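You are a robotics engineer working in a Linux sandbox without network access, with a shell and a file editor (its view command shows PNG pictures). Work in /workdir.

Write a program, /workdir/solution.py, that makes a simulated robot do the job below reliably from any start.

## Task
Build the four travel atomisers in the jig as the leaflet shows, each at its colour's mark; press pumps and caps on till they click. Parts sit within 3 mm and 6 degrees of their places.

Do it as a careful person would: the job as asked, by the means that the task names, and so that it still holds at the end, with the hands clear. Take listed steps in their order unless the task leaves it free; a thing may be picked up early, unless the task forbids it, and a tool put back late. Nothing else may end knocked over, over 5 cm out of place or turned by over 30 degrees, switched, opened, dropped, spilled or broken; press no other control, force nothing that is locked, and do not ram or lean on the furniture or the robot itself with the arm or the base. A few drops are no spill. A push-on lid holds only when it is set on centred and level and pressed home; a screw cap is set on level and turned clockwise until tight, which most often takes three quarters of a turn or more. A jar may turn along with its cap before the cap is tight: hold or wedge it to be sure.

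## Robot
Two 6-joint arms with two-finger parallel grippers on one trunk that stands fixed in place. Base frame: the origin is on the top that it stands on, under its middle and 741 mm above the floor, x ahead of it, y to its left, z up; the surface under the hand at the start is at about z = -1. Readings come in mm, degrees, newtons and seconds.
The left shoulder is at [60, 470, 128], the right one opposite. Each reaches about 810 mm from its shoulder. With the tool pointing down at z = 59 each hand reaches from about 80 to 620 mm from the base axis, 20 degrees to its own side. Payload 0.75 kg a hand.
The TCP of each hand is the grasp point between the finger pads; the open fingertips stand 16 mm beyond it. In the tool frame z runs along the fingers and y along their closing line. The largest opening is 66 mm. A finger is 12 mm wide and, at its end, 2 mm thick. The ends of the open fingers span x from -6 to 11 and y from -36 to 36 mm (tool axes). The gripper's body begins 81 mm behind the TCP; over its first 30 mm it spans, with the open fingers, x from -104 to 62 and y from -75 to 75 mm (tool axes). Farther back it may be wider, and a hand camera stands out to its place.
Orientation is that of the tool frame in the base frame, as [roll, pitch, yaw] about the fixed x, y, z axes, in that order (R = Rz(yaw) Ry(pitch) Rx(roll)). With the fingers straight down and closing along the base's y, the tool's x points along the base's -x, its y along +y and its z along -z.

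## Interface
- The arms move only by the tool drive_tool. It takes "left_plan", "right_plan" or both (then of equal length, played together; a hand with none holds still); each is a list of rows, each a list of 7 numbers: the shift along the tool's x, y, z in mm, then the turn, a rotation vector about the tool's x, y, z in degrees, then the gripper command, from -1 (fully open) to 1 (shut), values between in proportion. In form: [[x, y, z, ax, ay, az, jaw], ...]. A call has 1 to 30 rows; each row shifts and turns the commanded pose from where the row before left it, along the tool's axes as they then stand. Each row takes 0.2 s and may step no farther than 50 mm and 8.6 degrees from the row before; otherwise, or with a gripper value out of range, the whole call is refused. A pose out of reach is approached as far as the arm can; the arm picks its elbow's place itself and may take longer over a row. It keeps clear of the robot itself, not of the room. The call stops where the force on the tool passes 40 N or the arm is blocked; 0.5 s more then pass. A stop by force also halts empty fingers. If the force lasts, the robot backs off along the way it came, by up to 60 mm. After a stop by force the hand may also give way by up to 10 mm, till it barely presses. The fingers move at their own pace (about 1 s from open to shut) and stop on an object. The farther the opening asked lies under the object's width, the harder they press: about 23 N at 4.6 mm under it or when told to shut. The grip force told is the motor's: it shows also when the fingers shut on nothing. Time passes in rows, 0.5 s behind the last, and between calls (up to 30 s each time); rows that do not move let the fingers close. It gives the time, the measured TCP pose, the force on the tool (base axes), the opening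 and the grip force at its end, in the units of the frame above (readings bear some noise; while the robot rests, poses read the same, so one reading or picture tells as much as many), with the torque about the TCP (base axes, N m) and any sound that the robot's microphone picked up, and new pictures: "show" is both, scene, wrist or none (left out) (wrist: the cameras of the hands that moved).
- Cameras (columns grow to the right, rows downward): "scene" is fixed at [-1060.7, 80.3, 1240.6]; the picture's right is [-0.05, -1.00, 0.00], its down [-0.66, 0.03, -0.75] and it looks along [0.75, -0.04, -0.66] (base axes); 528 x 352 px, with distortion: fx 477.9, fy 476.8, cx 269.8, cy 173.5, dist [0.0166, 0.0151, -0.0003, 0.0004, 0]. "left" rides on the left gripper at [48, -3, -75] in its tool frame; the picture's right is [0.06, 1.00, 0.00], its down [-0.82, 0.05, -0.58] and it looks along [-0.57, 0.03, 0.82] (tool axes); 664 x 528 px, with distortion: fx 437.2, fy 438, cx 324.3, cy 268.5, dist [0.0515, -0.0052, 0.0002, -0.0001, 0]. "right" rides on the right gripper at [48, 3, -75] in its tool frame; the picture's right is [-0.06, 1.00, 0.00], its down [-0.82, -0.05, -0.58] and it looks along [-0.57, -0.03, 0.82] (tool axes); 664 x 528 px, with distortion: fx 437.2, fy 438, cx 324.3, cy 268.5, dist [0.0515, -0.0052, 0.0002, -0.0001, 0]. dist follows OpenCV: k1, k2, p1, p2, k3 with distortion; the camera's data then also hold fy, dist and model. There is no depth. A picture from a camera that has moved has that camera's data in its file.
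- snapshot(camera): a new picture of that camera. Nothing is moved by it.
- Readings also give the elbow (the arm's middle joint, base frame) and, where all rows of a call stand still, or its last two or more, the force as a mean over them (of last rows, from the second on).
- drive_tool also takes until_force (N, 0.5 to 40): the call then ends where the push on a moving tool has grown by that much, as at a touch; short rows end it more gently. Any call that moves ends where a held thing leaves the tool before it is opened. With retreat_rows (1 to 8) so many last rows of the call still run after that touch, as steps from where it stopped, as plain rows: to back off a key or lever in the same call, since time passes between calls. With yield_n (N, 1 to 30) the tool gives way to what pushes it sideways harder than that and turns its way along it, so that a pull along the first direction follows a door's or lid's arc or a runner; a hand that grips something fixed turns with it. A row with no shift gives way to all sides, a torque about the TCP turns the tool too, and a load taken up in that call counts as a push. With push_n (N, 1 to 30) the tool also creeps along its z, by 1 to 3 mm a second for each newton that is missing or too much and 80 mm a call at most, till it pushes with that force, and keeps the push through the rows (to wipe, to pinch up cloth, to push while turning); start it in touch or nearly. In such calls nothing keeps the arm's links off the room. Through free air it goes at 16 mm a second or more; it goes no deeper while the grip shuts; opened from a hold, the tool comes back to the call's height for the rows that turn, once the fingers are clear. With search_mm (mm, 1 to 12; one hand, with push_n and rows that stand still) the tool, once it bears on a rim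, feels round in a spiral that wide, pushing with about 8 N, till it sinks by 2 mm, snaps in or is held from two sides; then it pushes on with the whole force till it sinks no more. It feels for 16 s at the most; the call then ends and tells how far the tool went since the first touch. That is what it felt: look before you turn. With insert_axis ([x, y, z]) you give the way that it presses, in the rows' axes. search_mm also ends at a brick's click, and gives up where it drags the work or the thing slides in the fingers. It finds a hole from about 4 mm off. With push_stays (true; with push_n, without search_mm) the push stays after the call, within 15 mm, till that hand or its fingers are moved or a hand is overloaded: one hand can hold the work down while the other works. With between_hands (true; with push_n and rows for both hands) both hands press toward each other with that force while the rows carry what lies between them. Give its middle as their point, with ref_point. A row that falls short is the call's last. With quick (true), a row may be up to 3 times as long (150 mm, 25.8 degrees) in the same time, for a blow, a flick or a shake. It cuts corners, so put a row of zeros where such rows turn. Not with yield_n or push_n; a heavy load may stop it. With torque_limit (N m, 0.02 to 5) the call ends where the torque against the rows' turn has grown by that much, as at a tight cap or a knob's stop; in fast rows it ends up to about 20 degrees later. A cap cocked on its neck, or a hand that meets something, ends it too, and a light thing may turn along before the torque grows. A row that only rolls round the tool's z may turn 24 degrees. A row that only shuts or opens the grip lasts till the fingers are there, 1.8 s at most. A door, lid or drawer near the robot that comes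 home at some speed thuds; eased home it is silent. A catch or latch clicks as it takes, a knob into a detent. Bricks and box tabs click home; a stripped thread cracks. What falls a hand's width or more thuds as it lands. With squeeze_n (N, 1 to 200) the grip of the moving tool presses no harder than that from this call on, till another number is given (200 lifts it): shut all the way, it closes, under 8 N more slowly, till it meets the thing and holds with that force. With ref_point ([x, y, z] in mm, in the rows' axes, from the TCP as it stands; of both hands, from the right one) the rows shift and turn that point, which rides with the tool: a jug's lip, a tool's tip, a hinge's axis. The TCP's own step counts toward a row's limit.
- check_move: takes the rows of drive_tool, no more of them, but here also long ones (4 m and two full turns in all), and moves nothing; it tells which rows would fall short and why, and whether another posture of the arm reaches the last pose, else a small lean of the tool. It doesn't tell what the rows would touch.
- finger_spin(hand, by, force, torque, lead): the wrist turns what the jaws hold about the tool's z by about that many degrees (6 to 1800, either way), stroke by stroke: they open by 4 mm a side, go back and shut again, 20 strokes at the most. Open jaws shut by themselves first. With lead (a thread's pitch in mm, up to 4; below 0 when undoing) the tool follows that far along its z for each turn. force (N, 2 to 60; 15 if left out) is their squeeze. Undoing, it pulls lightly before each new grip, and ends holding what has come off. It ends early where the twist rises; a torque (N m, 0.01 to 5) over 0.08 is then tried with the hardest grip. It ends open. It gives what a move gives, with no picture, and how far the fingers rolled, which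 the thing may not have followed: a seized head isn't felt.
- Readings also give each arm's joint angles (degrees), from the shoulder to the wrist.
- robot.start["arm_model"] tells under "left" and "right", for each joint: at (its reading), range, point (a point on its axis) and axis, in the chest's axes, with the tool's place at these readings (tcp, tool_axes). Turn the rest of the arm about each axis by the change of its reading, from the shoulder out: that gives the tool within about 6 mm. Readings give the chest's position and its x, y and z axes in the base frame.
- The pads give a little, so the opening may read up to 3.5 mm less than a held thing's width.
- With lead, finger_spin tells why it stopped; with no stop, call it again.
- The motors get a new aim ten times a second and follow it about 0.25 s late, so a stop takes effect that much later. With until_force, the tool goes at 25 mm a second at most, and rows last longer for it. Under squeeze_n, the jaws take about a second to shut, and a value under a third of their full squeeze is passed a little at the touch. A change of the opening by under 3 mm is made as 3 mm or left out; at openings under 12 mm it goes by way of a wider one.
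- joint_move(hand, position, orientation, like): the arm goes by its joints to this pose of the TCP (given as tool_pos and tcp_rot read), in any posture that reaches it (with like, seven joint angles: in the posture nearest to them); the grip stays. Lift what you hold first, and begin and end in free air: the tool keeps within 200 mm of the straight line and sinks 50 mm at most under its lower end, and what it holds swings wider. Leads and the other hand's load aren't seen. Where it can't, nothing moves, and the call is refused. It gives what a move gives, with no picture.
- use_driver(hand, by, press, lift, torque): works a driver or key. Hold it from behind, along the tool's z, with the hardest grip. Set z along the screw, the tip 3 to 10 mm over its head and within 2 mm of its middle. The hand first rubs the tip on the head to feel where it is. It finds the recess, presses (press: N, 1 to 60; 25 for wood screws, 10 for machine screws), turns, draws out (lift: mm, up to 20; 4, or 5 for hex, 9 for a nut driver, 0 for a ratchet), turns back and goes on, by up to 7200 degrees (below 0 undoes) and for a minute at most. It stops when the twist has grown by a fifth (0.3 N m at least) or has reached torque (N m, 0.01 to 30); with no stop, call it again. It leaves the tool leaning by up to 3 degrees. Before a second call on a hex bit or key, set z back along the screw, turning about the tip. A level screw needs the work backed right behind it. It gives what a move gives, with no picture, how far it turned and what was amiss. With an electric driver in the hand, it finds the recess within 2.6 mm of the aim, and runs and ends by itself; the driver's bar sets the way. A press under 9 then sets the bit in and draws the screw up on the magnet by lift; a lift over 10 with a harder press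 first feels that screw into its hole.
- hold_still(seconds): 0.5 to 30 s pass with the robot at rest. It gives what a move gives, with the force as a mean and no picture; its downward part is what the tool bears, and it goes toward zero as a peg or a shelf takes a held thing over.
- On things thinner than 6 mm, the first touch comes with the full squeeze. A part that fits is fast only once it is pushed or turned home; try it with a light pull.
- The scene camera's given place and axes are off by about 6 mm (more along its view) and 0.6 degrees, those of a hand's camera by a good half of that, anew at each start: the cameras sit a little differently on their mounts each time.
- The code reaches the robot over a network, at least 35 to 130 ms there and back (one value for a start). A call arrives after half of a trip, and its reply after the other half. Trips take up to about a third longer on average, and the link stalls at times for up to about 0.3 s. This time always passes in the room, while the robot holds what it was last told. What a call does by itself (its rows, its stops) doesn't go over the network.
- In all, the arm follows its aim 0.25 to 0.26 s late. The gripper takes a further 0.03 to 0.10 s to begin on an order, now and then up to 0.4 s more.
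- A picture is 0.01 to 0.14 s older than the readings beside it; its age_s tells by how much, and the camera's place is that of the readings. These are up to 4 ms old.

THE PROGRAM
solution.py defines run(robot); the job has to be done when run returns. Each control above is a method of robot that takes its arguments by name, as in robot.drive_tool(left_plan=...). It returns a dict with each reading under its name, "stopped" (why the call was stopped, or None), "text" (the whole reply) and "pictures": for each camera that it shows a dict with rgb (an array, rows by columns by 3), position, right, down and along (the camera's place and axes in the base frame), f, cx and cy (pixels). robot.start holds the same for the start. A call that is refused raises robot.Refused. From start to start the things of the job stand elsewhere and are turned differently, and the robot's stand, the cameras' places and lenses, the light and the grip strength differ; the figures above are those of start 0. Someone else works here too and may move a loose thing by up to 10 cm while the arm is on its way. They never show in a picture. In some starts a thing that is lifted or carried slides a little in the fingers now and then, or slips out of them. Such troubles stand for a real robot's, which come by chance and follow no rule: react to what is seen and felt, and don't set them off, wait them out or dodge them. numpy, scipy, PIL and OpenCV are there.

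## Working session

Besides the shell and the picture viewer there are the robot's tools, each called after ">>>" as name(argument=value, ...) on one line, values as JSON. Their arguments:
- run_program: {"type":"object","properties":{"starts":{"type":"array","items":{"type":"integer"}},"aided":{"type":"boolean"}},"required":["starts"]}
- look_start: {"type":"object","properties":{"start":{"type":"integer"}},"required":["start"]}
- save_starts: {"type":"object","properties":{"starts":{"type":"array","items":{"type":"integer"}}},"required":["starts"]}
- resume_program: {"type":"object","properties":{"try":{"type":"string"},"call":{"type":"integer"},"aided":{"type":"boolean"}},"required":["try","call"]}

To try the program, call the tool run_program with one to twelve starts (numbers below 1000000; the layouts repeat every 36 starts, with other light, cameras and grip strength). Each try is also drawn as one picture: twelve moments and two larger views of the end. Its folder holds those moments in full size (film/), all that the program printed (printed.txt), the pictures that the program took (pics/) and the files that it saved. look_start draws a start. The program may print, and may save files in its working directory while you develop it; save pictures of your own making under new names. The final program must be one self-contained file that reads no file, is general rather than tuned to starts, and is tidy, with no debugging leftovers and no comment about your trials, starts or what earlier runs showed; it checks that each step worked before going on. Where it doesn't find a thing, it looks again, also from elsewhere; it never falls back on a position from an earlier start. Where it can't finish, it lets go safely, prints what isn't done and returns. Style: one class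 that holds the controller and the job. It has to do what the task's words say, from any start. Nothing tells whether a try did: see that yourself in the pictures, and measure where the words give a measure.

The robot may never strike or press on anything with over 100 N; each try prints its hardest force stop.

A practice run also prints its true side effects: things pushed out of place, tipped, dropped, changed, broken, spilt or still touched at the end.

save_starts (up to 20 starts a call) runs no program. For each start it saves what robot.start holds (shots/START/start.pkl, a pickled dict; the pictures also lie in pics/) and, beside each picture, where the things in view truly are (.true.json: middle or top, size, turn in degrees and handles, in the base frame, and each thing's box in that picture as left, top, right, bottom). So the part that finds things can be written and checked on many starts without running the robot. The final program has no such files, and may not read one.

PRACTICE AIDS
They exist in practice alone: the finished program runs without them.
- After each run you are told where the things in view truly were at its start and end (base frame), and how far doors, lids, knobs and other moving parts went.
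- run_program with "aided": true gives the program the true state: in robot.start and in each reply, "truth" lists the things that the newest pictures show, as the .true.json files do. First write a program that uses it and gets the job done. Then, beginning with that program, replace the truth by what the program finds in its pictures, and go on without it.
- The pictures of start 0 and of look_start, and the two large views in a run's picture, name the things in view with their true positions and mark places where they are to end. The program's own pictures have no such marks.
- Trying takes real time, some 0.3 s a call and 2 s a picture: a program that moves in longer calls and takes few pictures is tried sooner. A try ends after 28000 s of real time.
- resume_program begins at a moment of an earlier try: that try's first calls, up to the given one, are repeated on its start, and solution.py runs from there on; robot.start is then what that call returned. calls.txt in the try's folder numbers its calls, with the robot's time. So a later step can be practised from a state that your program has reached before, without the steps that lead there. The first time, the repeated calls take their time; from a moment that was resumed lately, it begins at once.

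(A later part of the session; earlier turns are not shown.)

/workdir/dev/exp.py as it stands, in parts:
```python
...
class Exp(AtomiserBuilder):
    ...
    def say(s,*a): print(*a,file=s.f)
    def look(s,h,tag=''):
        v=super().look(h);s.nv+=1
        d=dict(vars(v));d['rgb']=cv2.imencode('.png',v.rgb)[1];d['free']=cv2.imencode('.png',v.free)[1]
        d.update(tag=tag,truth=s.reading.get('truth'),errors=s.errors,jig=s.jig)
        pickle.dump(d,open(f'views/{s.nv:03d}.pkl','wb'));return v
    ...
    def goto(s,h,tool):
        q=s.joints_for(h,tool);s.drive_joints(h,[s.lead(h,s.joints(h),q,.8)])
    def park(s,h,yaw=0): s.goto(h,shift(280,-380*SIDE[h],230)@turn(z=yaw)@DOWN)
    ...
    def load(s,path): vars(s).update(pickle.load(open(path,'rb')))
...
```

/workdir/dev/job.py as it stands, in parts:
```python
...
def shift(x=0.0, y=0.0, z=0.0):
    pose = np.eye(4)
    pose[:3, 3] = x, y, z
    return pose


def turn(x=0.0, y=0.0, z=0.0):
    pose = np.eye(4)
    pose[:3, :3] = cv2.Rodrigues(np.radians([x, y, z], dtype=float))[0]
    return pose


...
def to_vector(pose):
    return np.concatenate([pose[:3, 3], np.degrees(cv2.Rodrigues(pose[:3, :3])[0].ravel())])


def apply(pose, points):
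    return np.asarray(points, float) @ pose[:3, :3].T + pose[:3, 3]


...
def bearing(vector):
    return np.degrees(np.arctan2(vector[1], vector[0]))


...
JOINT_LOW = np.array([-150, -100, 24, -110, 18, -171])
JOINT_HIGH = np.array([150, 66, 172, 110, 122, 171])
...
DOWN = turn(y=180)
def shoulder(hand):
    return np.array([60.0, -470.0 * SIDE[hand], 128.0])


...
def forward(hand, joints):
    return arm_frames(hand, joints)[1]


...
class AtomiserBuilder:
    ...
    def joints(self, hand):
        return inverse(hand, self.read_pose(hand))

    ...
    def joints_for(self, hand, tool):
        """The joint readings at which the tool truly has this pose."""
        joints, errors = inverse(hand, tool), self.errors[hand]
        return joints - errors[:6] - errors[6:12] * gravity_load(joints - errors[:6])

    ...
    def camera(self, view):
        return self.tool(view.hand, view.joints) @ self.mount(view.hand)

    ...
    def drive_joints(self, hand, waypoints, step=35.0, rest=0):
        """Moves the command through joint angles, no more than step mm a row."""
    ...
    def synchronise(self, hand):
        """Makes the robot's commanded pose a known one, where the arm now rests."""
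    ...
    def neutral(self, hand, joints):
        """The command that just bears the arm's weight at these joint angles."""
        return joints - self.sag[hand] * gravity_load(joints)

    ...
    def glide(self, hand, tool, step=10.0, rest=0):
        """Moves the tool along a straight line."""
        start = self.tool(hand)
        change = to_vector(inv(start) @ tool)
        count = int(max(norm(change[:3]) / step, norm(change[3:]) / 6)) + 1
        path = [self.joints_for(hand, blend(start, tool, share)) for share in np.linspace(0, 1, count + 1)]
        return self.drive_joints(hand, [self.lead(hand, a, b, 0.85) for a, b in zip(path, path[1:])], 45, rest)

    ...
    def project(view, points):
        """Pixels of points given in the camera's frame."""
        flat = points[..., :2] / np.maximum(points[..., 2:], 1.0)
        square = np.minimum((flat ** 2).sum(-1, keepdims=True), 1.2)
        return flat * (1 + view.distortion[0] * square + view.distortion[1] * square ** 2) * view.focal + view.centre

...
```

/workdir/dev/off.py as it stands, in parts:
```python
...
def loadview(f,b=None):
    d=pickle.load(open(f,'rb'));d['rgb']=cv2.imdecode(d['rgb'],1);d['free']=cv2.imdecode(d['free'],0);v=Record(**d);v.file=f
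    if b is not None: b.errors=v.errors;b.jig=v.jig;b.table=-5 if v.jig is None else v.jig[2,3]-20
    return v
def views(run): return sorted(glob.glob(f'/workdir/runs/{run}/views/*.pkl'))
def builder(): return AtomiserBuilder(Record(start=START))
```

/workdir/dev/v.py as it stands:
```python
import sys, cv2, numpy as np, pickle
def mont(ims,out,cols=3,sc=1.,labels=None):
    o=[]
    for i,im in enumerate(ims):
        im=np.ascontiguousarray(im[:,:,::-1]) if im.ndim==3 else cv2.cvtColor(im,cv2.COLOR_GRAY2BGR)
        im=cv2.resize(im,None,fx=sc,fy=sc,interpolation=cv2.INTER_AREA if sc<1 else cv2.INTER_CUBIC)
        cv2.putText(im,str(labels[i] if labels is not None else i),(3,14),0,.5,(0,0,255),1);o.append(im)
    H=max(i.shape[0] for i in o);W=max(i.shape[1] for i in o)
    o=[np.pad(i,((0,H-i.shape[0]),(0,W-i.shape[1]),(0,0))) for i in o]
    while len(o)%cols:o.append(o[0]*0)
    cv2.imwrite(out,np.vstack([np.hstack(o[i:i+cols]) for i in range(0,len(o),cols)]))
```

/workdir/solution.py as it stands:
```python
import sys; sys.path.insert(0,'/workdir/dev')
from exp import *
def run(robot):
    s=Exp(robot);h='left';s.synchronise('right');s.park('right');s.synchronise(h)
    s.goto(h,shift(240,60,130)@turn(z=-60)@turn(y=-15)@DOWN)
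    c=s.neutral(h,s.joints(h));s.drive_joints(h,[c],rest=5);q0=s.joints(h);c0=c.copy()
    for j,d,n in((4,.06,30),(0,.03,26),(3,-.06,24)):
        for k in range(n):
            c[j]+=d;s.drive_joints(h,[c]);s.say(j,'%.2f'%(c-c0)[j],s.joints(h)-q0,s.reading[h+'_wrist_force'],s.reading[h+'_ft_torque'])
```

View /workdir/dev/a.png

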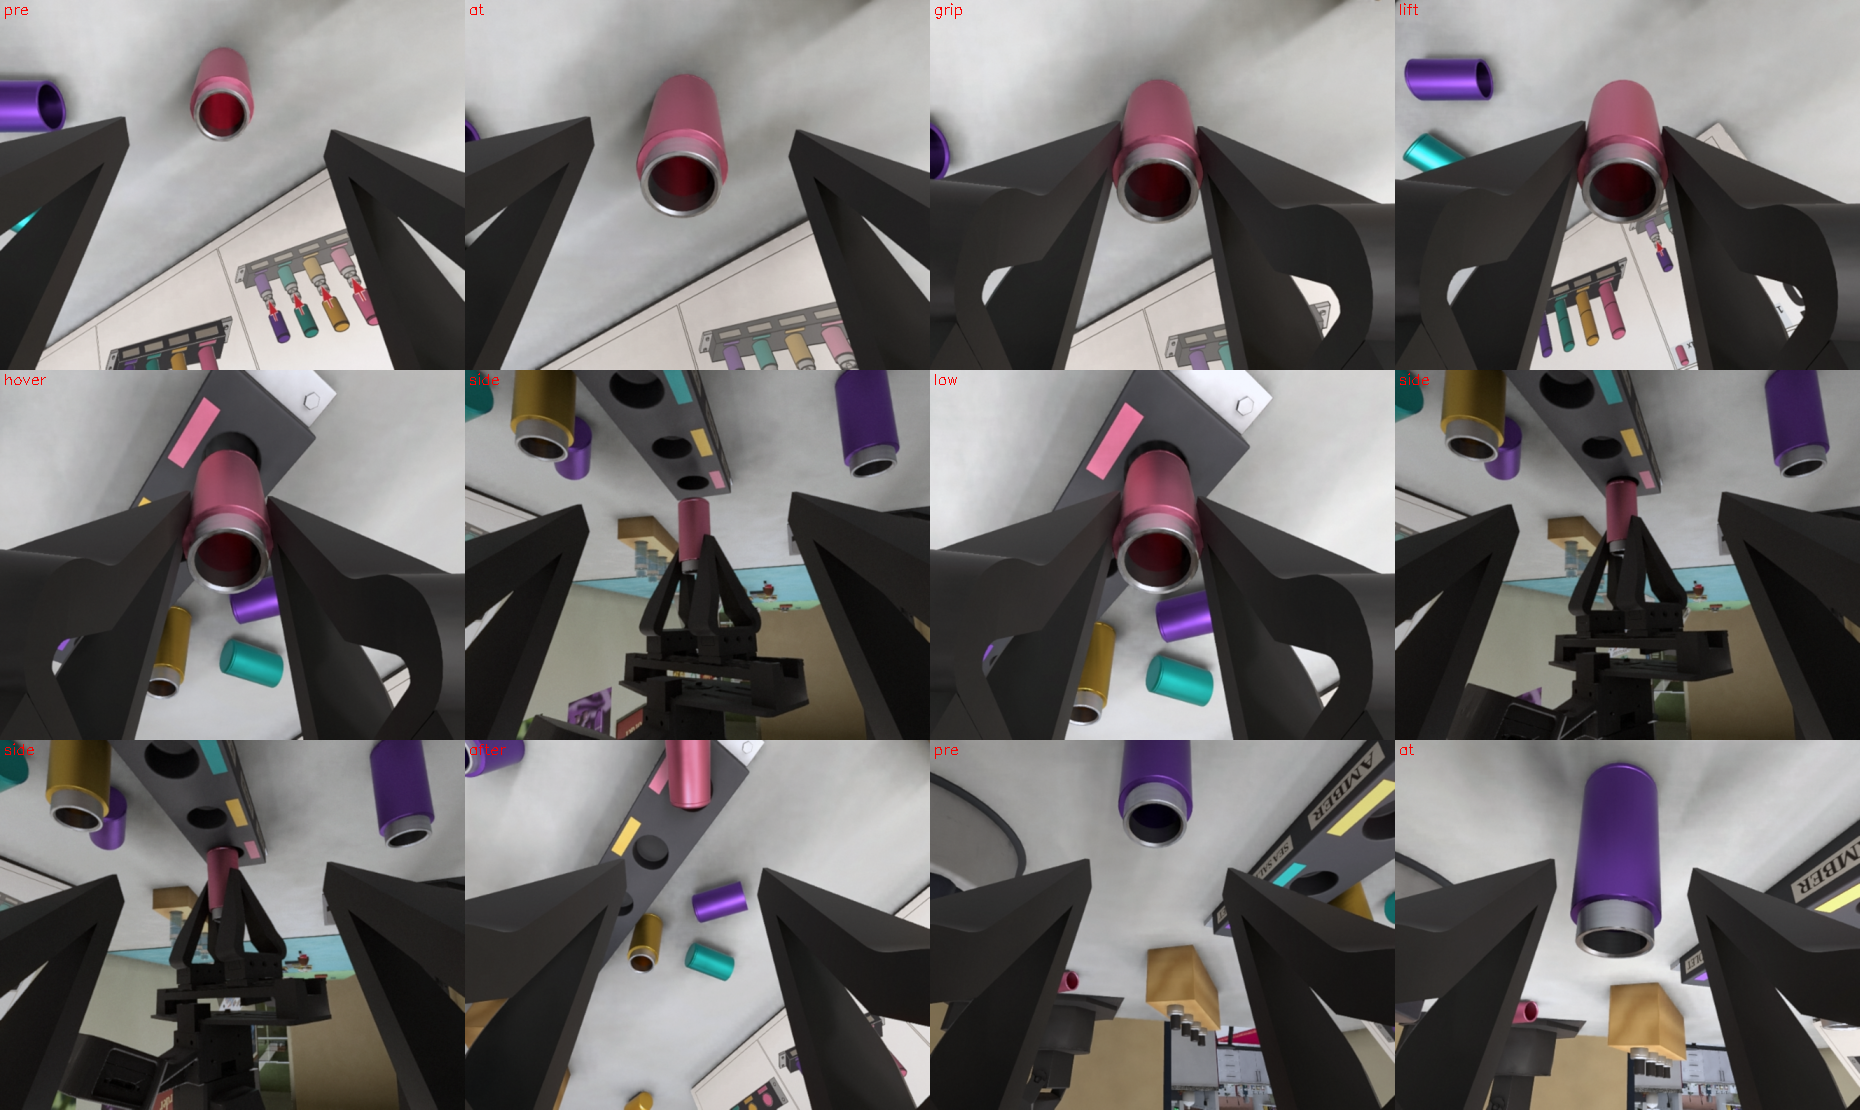

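```bash
cd /workdir && grep DUMP runs/008_start0/log.txt; awk '$2>84 && $2<90' runs/008_start0/calls.txt; tail -3 runs/008_start0/calls.txt; cat runs/008_start0/solution.py; tail -5 runs/008_start0/log.txt | cut -c1-300
```

```text
DUMP cal 87.0
DUMP pink 123.9
DUMP purp 182.5
DUMP end 197.6
51 85.2 s drive_tool
52 87.0 s drive_tool
53 89.5 s drive_tool
131 194.0 s drive_tool
132 195.0 s drive_tool
133 197.6 s drive_tool
import sys; sys.path.insert(0,'/workdir/dev')
from exp import *
def run(robot):
    s=Exp(robot);s.setup();s.dump('cal')
    h='left'
    for name,i,tilt in(('pink shell',0,0),('purple shell',3,28)):
        c=np.array(s.true(name)['centre']);foot=c-[0,0,29]
        G=shift(z=46)@turn(y=-tilt)@DOWN@shift(-PAD_X)
        P=shift(*foot)@turn(z=bearing(c-shoulder(h)))@G
        s.goto(h,shift(z=130)@P);s.glide(h,shift(z=45)@P);s.look(h,'pre');s.settle(h,shift(z=45)@P,tol=1,ztol=3)
        s.glide(h,P);s.settle(h,P,tol=.6);s.look(h,'at');s.rep(h,name,'at');s.set_jaws(h,0);s.look(h,'grip');s.rep(h,name,'grip')
        s.glide(h,shift(z=100)@P);s.look(h,'lift');s.rep(h,name,'lift')
        hole=apply(s.jig,[0,HOLE_Y[i],0]);Q=shift(*hole)@turn(z=bearing(hole-shoulder(h)))@G;pt=inv(G)[:3,3]
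        s.goto(h,shift(z=80)@Q);s.glide(h,shift(z=20)@Q);s.look(h,'hover');s.side(h,hole+[0,0,40],'side')
        s.glide(h,shift(z=4)@Q);s.settle(h,shift(z=4)@Q,pt);s.look(h,'low');s.look('right','side');s.rep(h,name,'low');s.say('hole',hole)
        s.dump(name[:4])
        for z in(0,-4,-8,-12,-16,-20):
            s.glide(h,shift(z=z)@Q,rest=1);s.rep(h,name,f'z{z}');s.say(apply(s.tool(h),pt)-hole)
        s.look('right','side');s.set_jaws(h,45);s.glide(h,shift(z=100)@Q);s.look(h,'after');s.rep(h,name,'after');s.park('right')
    s.dump('end')
[ -0.13  -0.54 -13.38]
z-20 tcp [230.47 -15.97  51.84] open 24.4 23.2 F [1.3, -5.0, 12.7] true [233.0, -12.0, 35.0] 1 None []
[ -0.01  -0.97 -15.08]
after tcp [230.27 -15.72 166.23] open 45.4 0.0 F [0.2, 1.2, -8.8] true [233.0, -12.0, 34.0] 0 None []
DUMP end 197.6
```

```bash
cd /workdir && cat > solution.py <<'E'
import sys; sys.path.insert(0,'/workdir/dev')
from exp import *
def run(robot):
    s=Exp(robot);s.load('/workdir/runs/008_start0/cal.pkl')
    def shots(h,c,tag,L):
        c=np.array(c,float)
        for yaw,tilt,loc in L:
            R=turn(z=bearing(c-shoulder(h))+yaw)@turn(y=-tilt)@DOWN
            P=shift(*(c-apply(R,loc)))@R;q=s.joints_for(h,P)
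            if not((q>JOINT_LOW-5).all() and (q<JOINT_HIGH).all()): s.say('skip',tag,yaw,tilt,q);continue
            s.goto(h,shift(z=max(0,140-P[2,3]))@P);s.glide(h,P,20);s.look(h,tag);s.glide(h,shift(z=max(1,140-P[2,3]))@P,20)
    L=[(0,0,[0,0,35]),(0,25,[-15,0,35]),(0,40,[-35,0,40]),(50,20,[-10,0,35]),(-50,20,[-10,0,35]),(0,-10,[15,0,35])]
    shots('left',[354,277,74],'vial',L)
    shots('left',[120,99,57],'shell',L)
    s.park('left')
    shots('right',[197,-146,83],'pump',L)
    shots('right',[420,-281,22],'cap',[(0,0,[0,0,40]),(0,30,[-20,0,45]),(60,10,[-10,0,45]),(-60,10,[-10,0,45]),(150,0,[-20,0,45]),(-150,0,[-20,0,45])])
    s.park('right')
E
```

```text
(no output)
```

>>> resume_program(try="008_start0", call=52, aided=true)

```text
start 0: the program ran to its end; ended at 223 s after 87 calls; force stops 0; side effects: none; picture: runs/010_start0/film.png
truly, at the start (base frame, mm): pink shell middle [370.0, 182.0, 28.0], turned -75.0 degrees; glass vial middle [373.0, 422.0, 39.0], turned -97.0 degrees; gold shell middle [274.0, 24.0, 28.0], turned 26.0 degrees; glass vial middle [367.0, 374.0, 39.0], turned -97.0 degrees; teal shell middle [31.0, 163.0, 28.0], turned -152.0 degrees; glass vial middle [361.0, 326.0, 39.0], turned -97.0 degrees; purple shell middle [122.0, 101.0, 28.0], turned -63.0 degrees; glass vial middle [356.0, 279.0, 39.0], turned -97.0 degrees; spray pump middle [199.0, -144.0, 44.0], turned -59.0 degrees; pink cap middle [66.0, -256.0, 12.0], turned -15.0 degrees; spray pump middle [224.0, -186.0, 44.0], turned -59.0 degrees; gold cap middle [422.0, -279.0, 12.0], turned -151.0 degrees; spray pump middle [248.0, -227.0, 44.0], turned -59.0 degrees; teal cap middle [343.0, 24.0, 12.0], turned -49.0 degrees; spray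 pump middle [273.0, -268.0, 44.0], turned -59.0 degrees; purple cap middle [311.0, 86.0, 12.0], turned -4.0 degrees
truly, at the end (base frame, mm): pink shell middle [370.0, 182.0, 28.0], turned -75.0 degrees; glass vial middle [373.0, 422.0, 39.0], turned -97.0 degrees; gold shell middle [274.0, 24.0, 28.0], turned 26.0 degrees; glass vial middle [367.0, 374.0, 39.0], turned -97.0 degrees; teal shell middle [31.0, 163.0, 28.0], turned -152.0 degrees; glass vial middle [361.0, 326.0, 39.0], turned -97.0 degrees; purple shell middle [122.0, 101.0, 28.0], turned -63.0 degrees; glass vial middle [356.0, 279.0, 39.0], turned -97.0 degrees; spray pump middle [199.0, -144.0, 44.0], turned -59.0 degrees; pink cap middle [66.0, -256.0, 12.0], turned -15.0 degrees; spray pump middle [224.0, -186.0, 44.0], turned -59.0 degrees; gold cap middle [351.0, -325.0, 12.0], turned 149.0 degrees; spray pump middle [248.0, -227.0, 44.0], turned -59.0 degrees; teal cap middle [343.0, 24.0, 12.0], turned -49.0 degrees; spray pump middle [273.0, -268.0, 44.0], turned -59.0 degrees; purple cap middle [311.0, 86.0, 12.0], turned -4.0 degrees
```

```bash
cd /workdir/dev && cat ../runs/010_start0/log.txt; cat > t1.py <<'E'
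from off import *
F=views('010_start0');V=[loadview(f) for f in F]
print([(i,v.tag,v.hand) for i,v in enumerate(V)])
mont([v.rgb for v in V[:12]],'a.png',4,.72,[f'{i}'+v.tag for i,v in enumerate(V)][:12])
mont([v.rgb for v in V[12:]],'b.png',4,.72,[f'{i}'+v.tag for i,v in enumerate(V)][12:])
E
python3 t1.py
```

```text
skip vial 0 40 [ 33.64 -22.   151.96  -2.27  10.6   -1.4 ]
skip shell 0 40 [ 81.17 -13.53 149.33  -2.27   4.75  -1.4 ]
skip pump 0 40 [ 67.42 -24.16 150.77   0.36  11.44   0.85]
[(0, 'vial', 'left'), (1, 'vial', 'left'), (2, 'vial', 'left'), (3, 'vial', 'left'), (4, 'vial', 'left'), (5, 'shell', 'left'), (6, 'shell', 'left'), (7, 'shell', 'left'), (8, 'shell', 'left'), (9, 'shell', 'left'), (10, 'pump', 'right'), (11, 'pump', 'right'), (12, 'pump', 'right'), (13, 'pump', 'right'), (14, 'pump', 'right'), (15, 'cap', 'right'), (16, 'cap', 'right'), (17, 'cap', 'right'), (18, 'cap', 'right'), (19, 'cap', 'right'), (20, 'cap', 'right')]
```

View /workdir/dev/a.png

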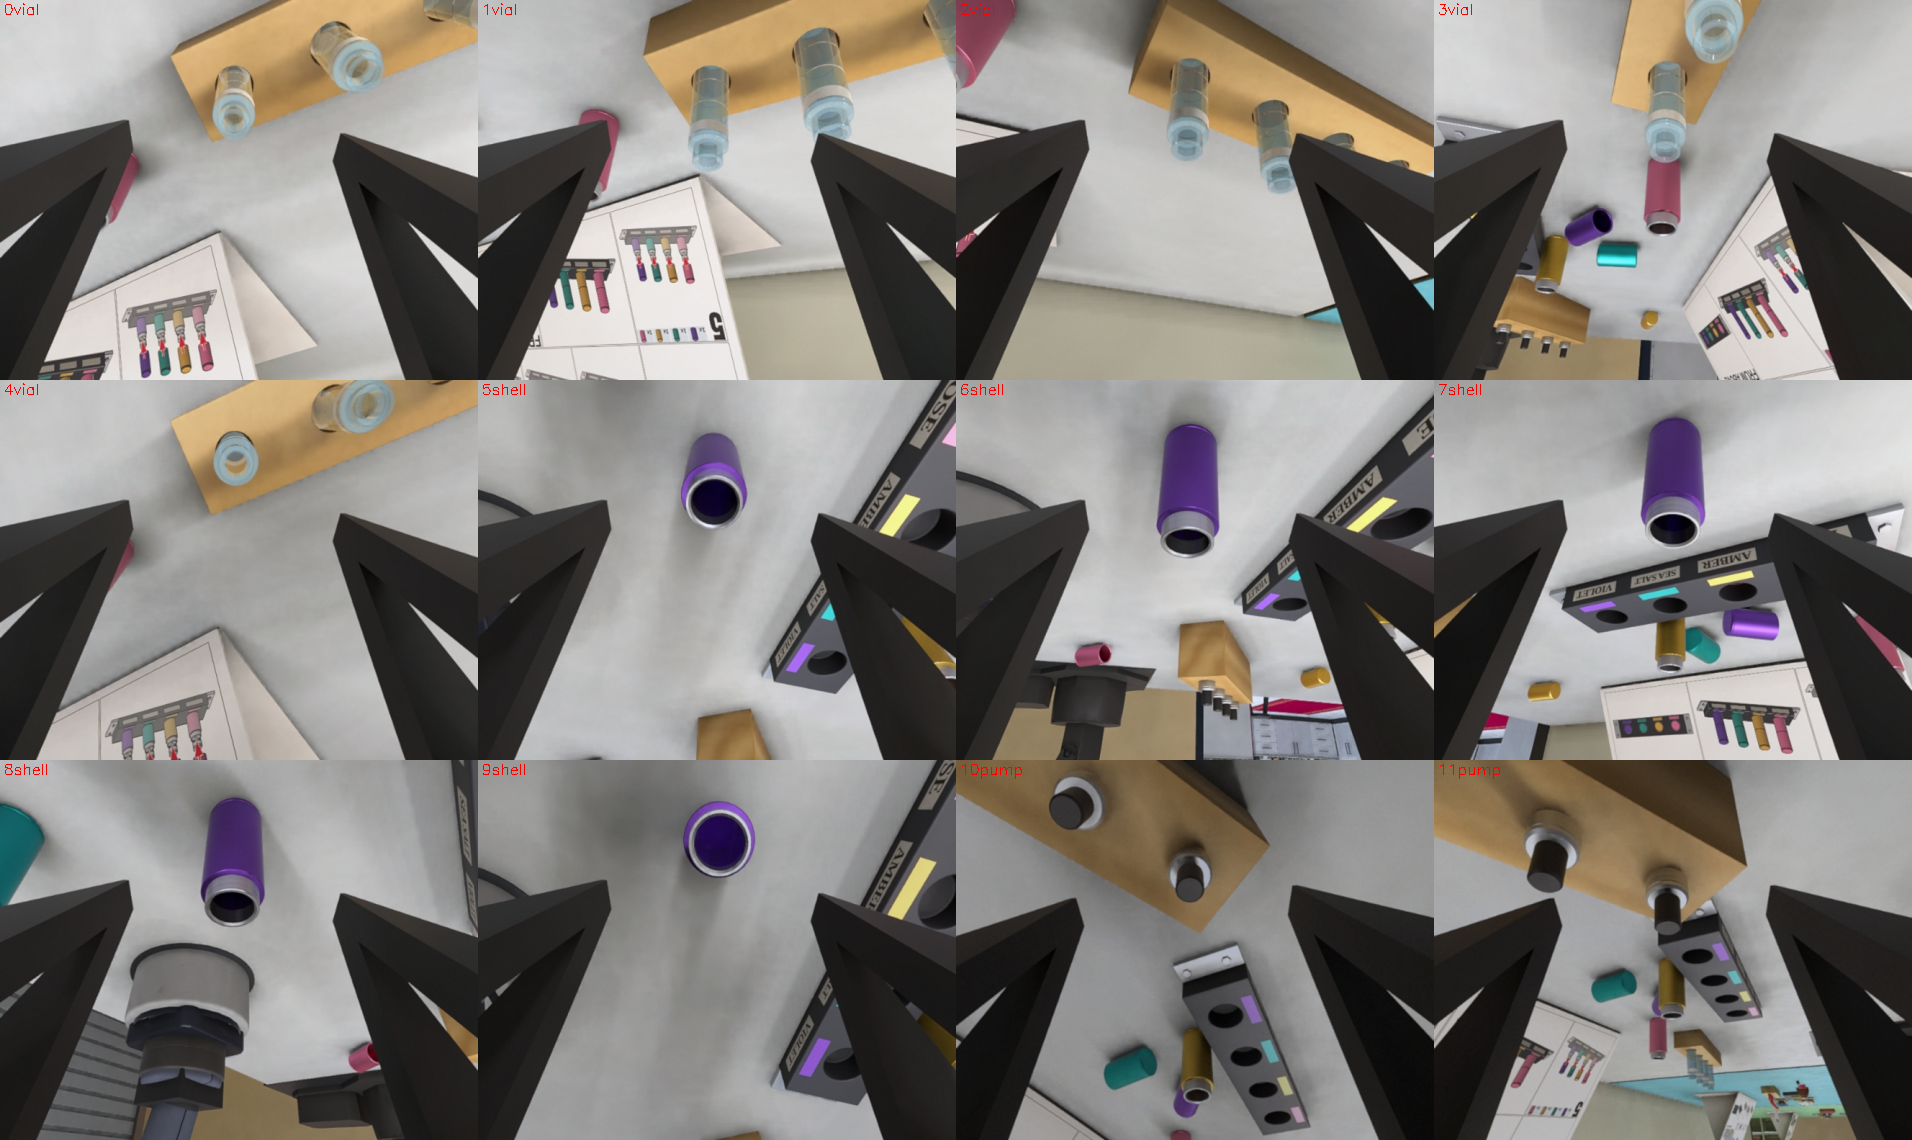

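View /workdir/dev/b.png

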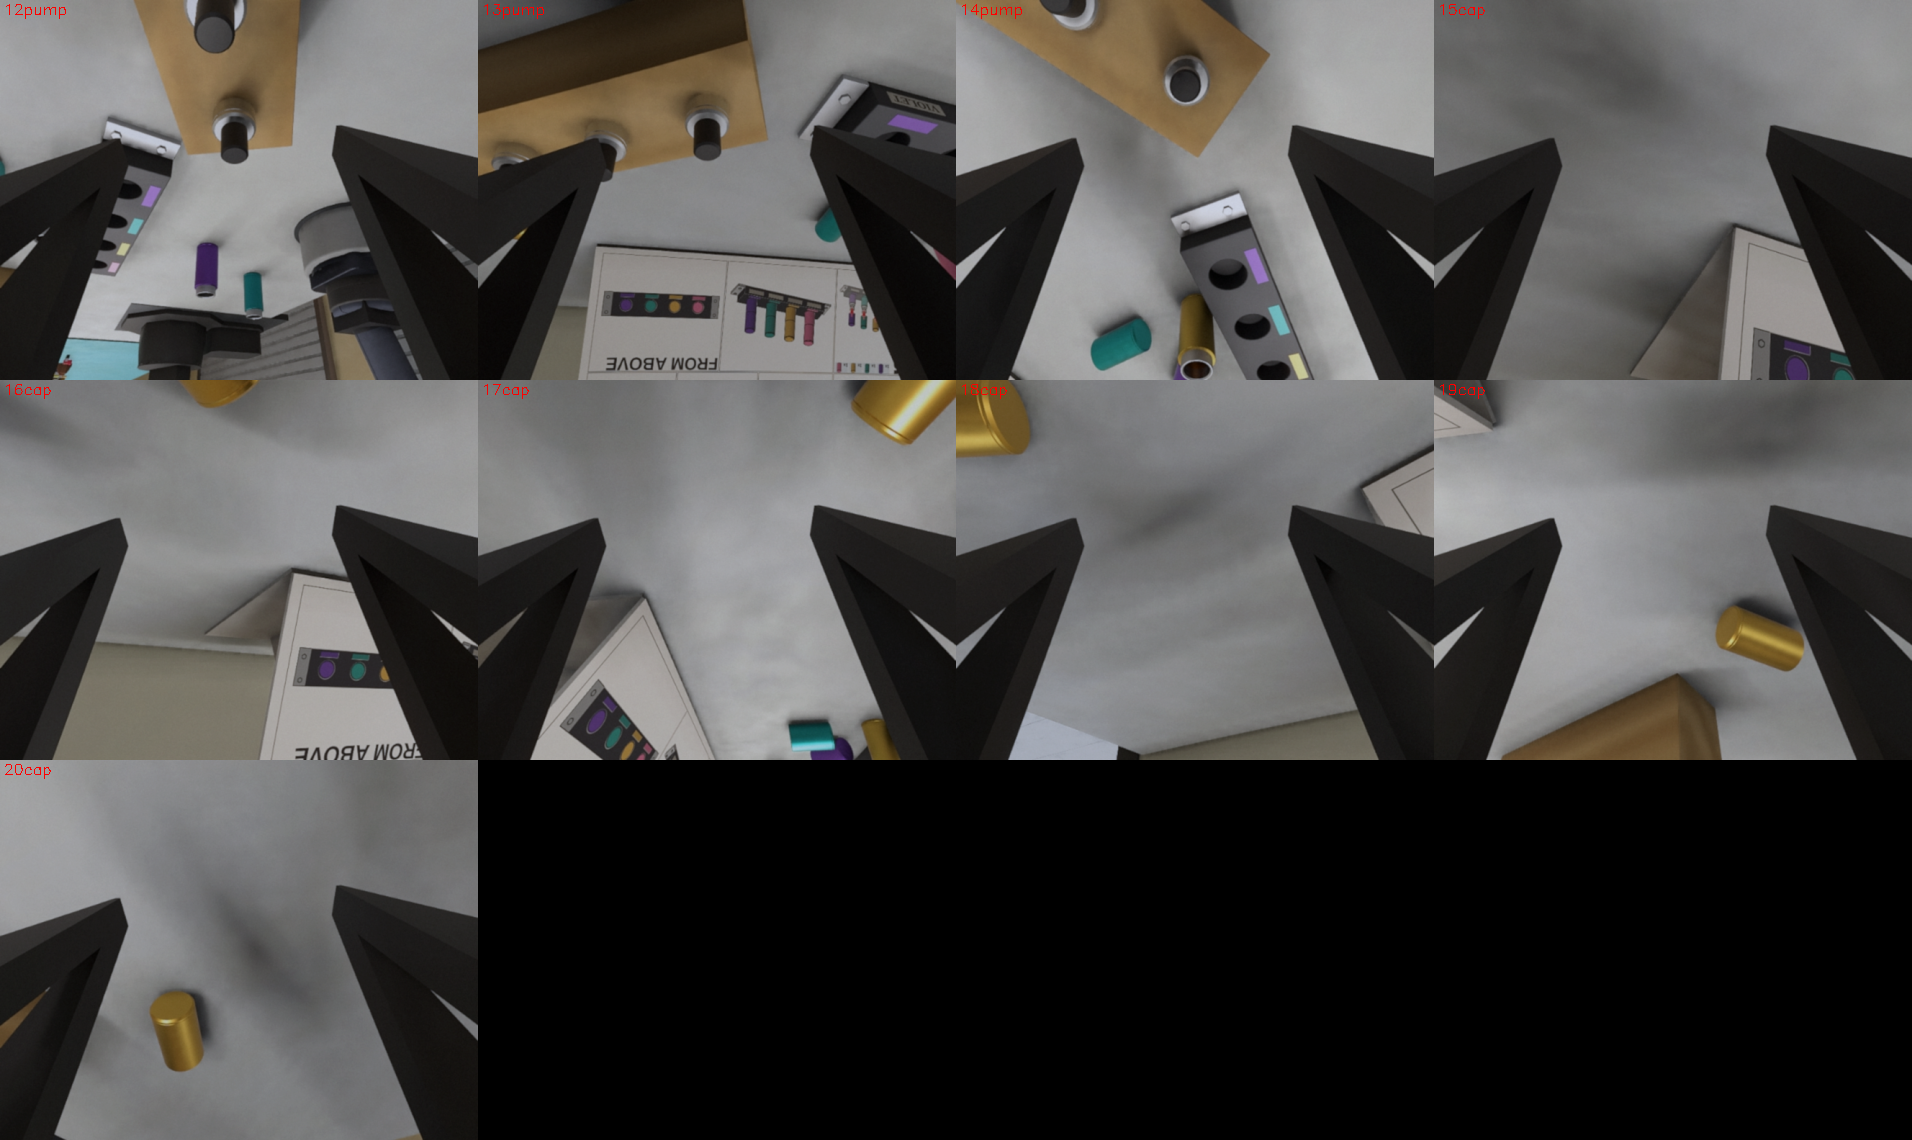

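```bash
cd /workdir/dev && cat > t1.py <<'E'
from off import *
b=builder();F=views('010_start0');V=[loadview(f,b) for f in F]
ims=[]
C={'vial':[354,277,55],'shell':[120,99,35],'pump':[197,-146,70]}
for i in [0,1,2,3,6,7,10,11,12,13]:
    v=V[i];p=b.project(v,apply(inv(b.camera(v)),C[v.tag]));R=110 if v.tag!='pump' else 60
    im=cv2.getRectSubPix(v.rgb,(int(R*1.1),2*R),tuple(p));ims.append(cv2.resize(im,(385,700),interpolation=cv2.INTER_CUBIC)[::-1,::-1])
mont(ims,'a.png',5)
E
python3 t1.py
```

```text
(no output)
```

View /workdir/dev/a.png

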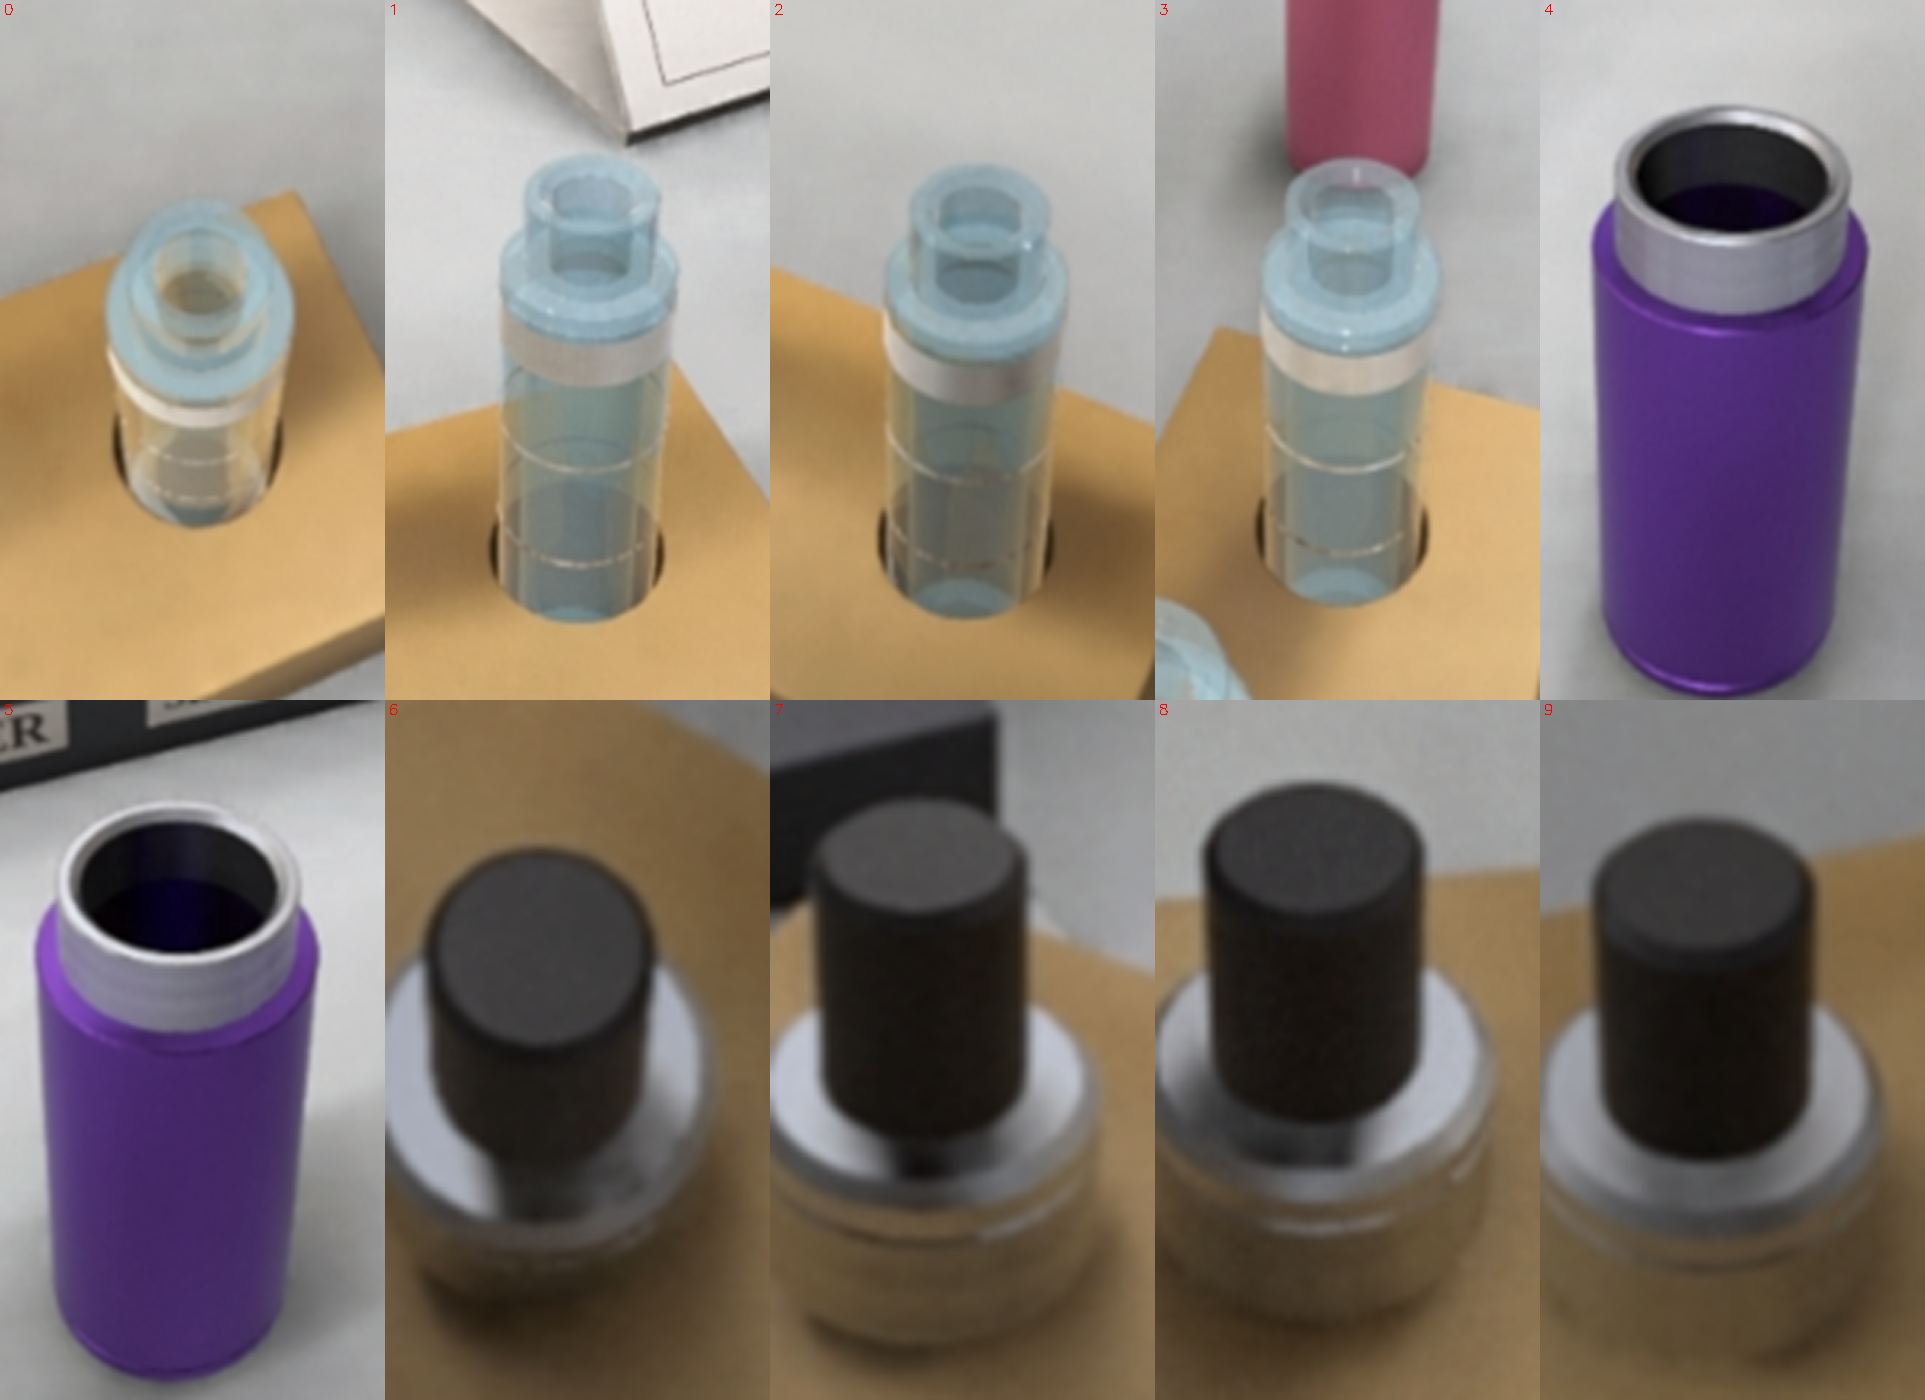

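```bash
cd /workdir && cat > solution.py <<'E'
import sys; sys.path.insert(0,'/workdir/dev')
from exp import *
def run(robot):
    s=Exp(robot);h='left';s.synchronise('right');s.park('right');s.synchronise(h)
    for mode in ('plain','dither','jm'):
        s.goto(h,shift(260,80,160)@turn(z=-50)@turn(y=-5)@DOWN)
        s.goto(h,shift(240,60,130)@turn(z=-60)@turn(y=-15)@DOWN)
        c=s.neutral(h,s.joints(h));s.drive_joints(h,[c],rest=5);q0=s.joints(h);c0=c.copy()
        for j,d,n in((4,.06,24),(0,.03,20),(3,-.06,16)):
            Q=[];T=[]
            for k in range(n):
                c[j]+=d
                if mode=='plain': s.drive_joints(h,[c])
                if mode=='dither': s.drive_joints(h,[c+[0,.25*(-1)**k,0,0,0,0]])
                if mode=='jm':
                    P=forward(h,c);s.sent[h]=P
                    s.reading=robot.joint_move(hand=h,position=P[:3,3].tolist(),orientation=Rotation.from_matrix(P[:3,:3]).as_euler("xyz",degrees=True).tolist(),like=list(s.reading[h+"_joint angles"]))
                q=s.joints(h);Q.append(q-q0)
                P=forward(h,q);J=np.stack([np.r_[(forward(h,q+.1*e)[:3,3]-P[:3,3])/1000,np.radians(P[:3,:3]@to_vector(inv(P)@forward(h,q+.1*e))[3:])]/np.radians(.1) for e in np.eye(6)])
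                T.append(J@np.r_[s.reading[h+'_wrist_force'],s.reading[h+'_ft_torque']])
            Q=np.array(Q);s.say(mode,j,d,s.reading['time_s'],'\n',Q[:,j],'\n',np.array(T)[:,j],'\n others',np.ptp(Q,axis=0))
E
```

```text
(no output)
```

>>> run_program(starts=[0], aided=true)

```text
start 0: the program ran to its end; ended at 164 s after 192 calls; force stops 0; side effects: none; picture: runs/011_start0/film.png
truly, at the start (base frame, mm): pink shell middle [370.0, 182.0, 28.0], turned -75.0 degrees; glass vial middle [373.0, 422.0, 39.0], turned -97.0 degrees; gold shell middle [274.0, 24.0, 28.0], turned 26.0 degrees; glass vial middle [367.0, 374.0, 39.0], turned -97.0 degrees; teal shell middle [31.0, 163.0, 28.0], turned -152.0 degrees; glass vial middle [361.0, 326.0, 39.0], turned -97.0 degrees; purple shell middle [122.0, 101.0, 28.0], turned -63.0 degrees; glass vial middle [356.0, 279.0, 39.0], turned -97.0 degrees; spray pump middle [199.0, -144.0, 44.0], turned -59.0 degrees; pink cap middle [66.0, -256.0, 12.0], turned -15.0 degrees; spray pump middle [224.0, -186.0, 44.0], turned -59.0 degrees; gold cap middle [422.0, -279.0, 12.0], turned -151.0 degrees; spray pump middle [248.0, -227.0, 44.0], turned -59.0 degrees; teal cap middle [343.0, 24.0, 12.0], turned -49.0 degrees; spray pump middle [273.0, -268.0, 44.0], turned -59.0 degrees; purple cap middle [311.0, 86.0, 12.0], turned -4.0 degrees
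truly, at the end (base frame, mm): pink shell middle [370.0, 182.0, 28.0], turned -75.0 degrees; glass vial middle [373.0, 422.0, 39.0], turned -97.0 degrees; gold shell middle [274.0, 24.0, 28.0], turned 26.0 degrees; glass vial middle [367.0, 374.0, 39.0], turned -97.0 degrees; teal shell middle [31.0, 163.0, 28.0], turned -152.0 degrees; glass vial middle [361.0, 326.0, 39.0], turned -97.0 degrees; purple shell middle [122.0, 101.0, 28.0], turned -63.0 degrees; glass vial middle [356.0, 279.0, 39.0], turned -97.0 degrees; spray pump middle [199.0, -144.0, 44.0], turned -59.0 degrees; pink cap middle [66.0, -256.0, 12.0], turned -15.0 degrees; spray pump middle [224.0, -186.0, 44.0], turned -59.0 degrees; gold cap middle [422.0, -279.0, 12.0], turned -151.0 degrees; spray pump middle [248.0, -227.0, 44.0], turned -59.0 degrees; teal cap middle [343.0, 24.0, 12.0], turned -49.0 degrees; spray pump middle [273.0, -268.0, 44.0], turned -59.0 degrees; purple cap middle [311.0, 86.0, 12.0], turned -4.0 degrees
```

```bash
cd /workdir && cat runs/011_start0/log.txt
```

```text
plain 4 0.06 28.9 
 [ 0.    0.49  0.49  0.49  0.49  0.49  0.49  0.49  0.89  0.88  0.88  0.88  0.88  0.88  0.88  0.88  1.5   1.5   1.5   1.5   1.5   1.5   1.5   1.5 ] 
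 [ 0.32  0.96  1.01  0.93  0.85  0.02 -0.23 -0.61  0.8   0.95  0.97  1.05  0.88 -0.18  0.05 -0.01  2.    1.81  0.84  0.88  0.98 -0.15 -0.23 -0.58] 
 others [ 0.09  0.08  0.12  0.1   1.5   0.13]
plain 0 0.03 45.0 
 [-0.09 -0.09 -0.09 -0.09 -0.07 -0.07  0.09  0.08  0.08  0.08  0.15  0.15  0.2   0.22  0.2   0.2   0.24  0.24  0.24  0.24] 
 [-0.24 -0.34  0.04 -0.31 -0.26 -0.05 -0.21 -0.82 -0.14 -0.21 -0.66 -0.7  -0.16 -0.06 -0.18 -0.36 -0.5  -0.66 -0.72 -0.06] 
 others [ 0.33  0.05  0.33  0.07  0.6   0.31]
plain 3 -0.06 58.0 
 [ 0.07  0.07  0.07 -0.21 -0.21 -0.21 -0.21 -0.51 -0.51 -0.51 -0.48 -0.48 -0.48 -0.48 -0.67 -0.89] 
 [ 0.02 -0.16 -0.1   0.18 -0.13  0.01  0.11  0.12  0.07  0.11  0.07 -0.08  0.15  0.06  0.13  0.05] 
 others [ 0.08  0.04  0.12  0.97  0.31  0.26]
dither 4 0.06 81.5 
 [ 0.26  0.71  0.47  0.79  0.82  0.79  0.81  0.71  0.74  0.98  1.2   1.19  1.19  1.44  1.39  1.35  1.37  1.86  1.59  1.56  1.69  2.    1.86  1.96] 
 [ 0.8   1.16  0.39  1.68  1.3   0.73  1.4  -1.1  -0.69  0.13 -0.56 -0.78  0.38  1.4   0.45 -0.99 -0.31  0.35 -0.4  -1.18  0.18  0.25  0.76 -0.41] 
 others [ 0.17  0.08  0.38  0.28  1.73  0.26]
dither 0 0.03 97.6 
 [-0.08 -0.05  0.02  0.01  0.01  0.04  0.07  0.06  0.11  0.3   0.31  0.33  0.3   0.29  0.29  0.28  0.28  0.29  0.3   0.3 ] 
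 [-0.1  -0.58  0.42  0.31  0.   -0.26 -0.38 -0.33 -0.47 -0.2   0.08  0.4  -0.18  0.36 -0.17  0.35  0.42 -0.33  0.17 -0.17] 
 others [ 0.41  0.08  0.14  0.46  0.32  0.69]
dither 3 -0.06 111.1 
 [-0.1  -0.24 -0.26 -0.27 -0.3  -0.48 -0.46 -0.59 -0.59 -0.68 -0.66 -0.76 -0.76 -0.63 -0.65 -1.07] 
 [-0.05  0.1  -0.06 -0.28  0.12 -0.    0.02 -0.05 -0.03  0.15  0.19  0.01 -0.05  0.12  0.17 -0.05] 
 others [ 0.24  0.08  0.13  0.97  0.34  0.62]
jm 4 0.06 134.5 
 [ 0.    0.    0.    0.    0.    0.    0.    0.    0.72  0.73  0.73  0.73  0.73  0.73  0.94  0.93  0.93  0.93  0.93  1.02  1.02  1.02  1.02  1.02] 
 [ 0.77  0.85  0.77 -0.45 -0.18 -0.21 -0.32 -0.41  1.    1.44  0.37  0.48  0.19  0.22  1.34  0.4   0.54  0.56 -0.55  0.18  0.03 -0.63 -0.57 -0.99] 
 others [ 0.05  0.08  0.09  0.22  1.02  0.11]
jm 0 0.03 150.7 
 [ 0.04  0.04  0.04  0.04  0.07  0.07  0.07  0.19  0.19  0.19  0.2   0.21  0.24  0.24  0.28  0.28  0.33  0.38  0.4   0.46] 
 [-0.1  -0.13 -0.04  0.22 -0.67 -0.39 -0.27 -0.04 -0.4  -0.27 -0.58 -0.02 -0.28 -0.21 -0.15 -0.66  0.04 -0.64 -0.26 -0.12] 
 others [ 0.42  0.05  0.11  0.11  0.15  0.35]
jm 3 -0.06 163.6 
 [-0.16 -0.16 -0.16 -0.16 -0.16 -0.16 -0.16 -0.24 -0.63 -0.63 -0.63 -0.63 -0.63 -0.63 -0.92 -0.92] 
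 [-0.11 -0.11 -0.09 -0.   -0.1   0.12  0.06 -0.03 -0.01 -0.12  0.18 -0.06  0.14  0.04  0.21  0.1 ] 
 others [ 0.09  0.05  0.07  0.76  0.09  0.29]
```

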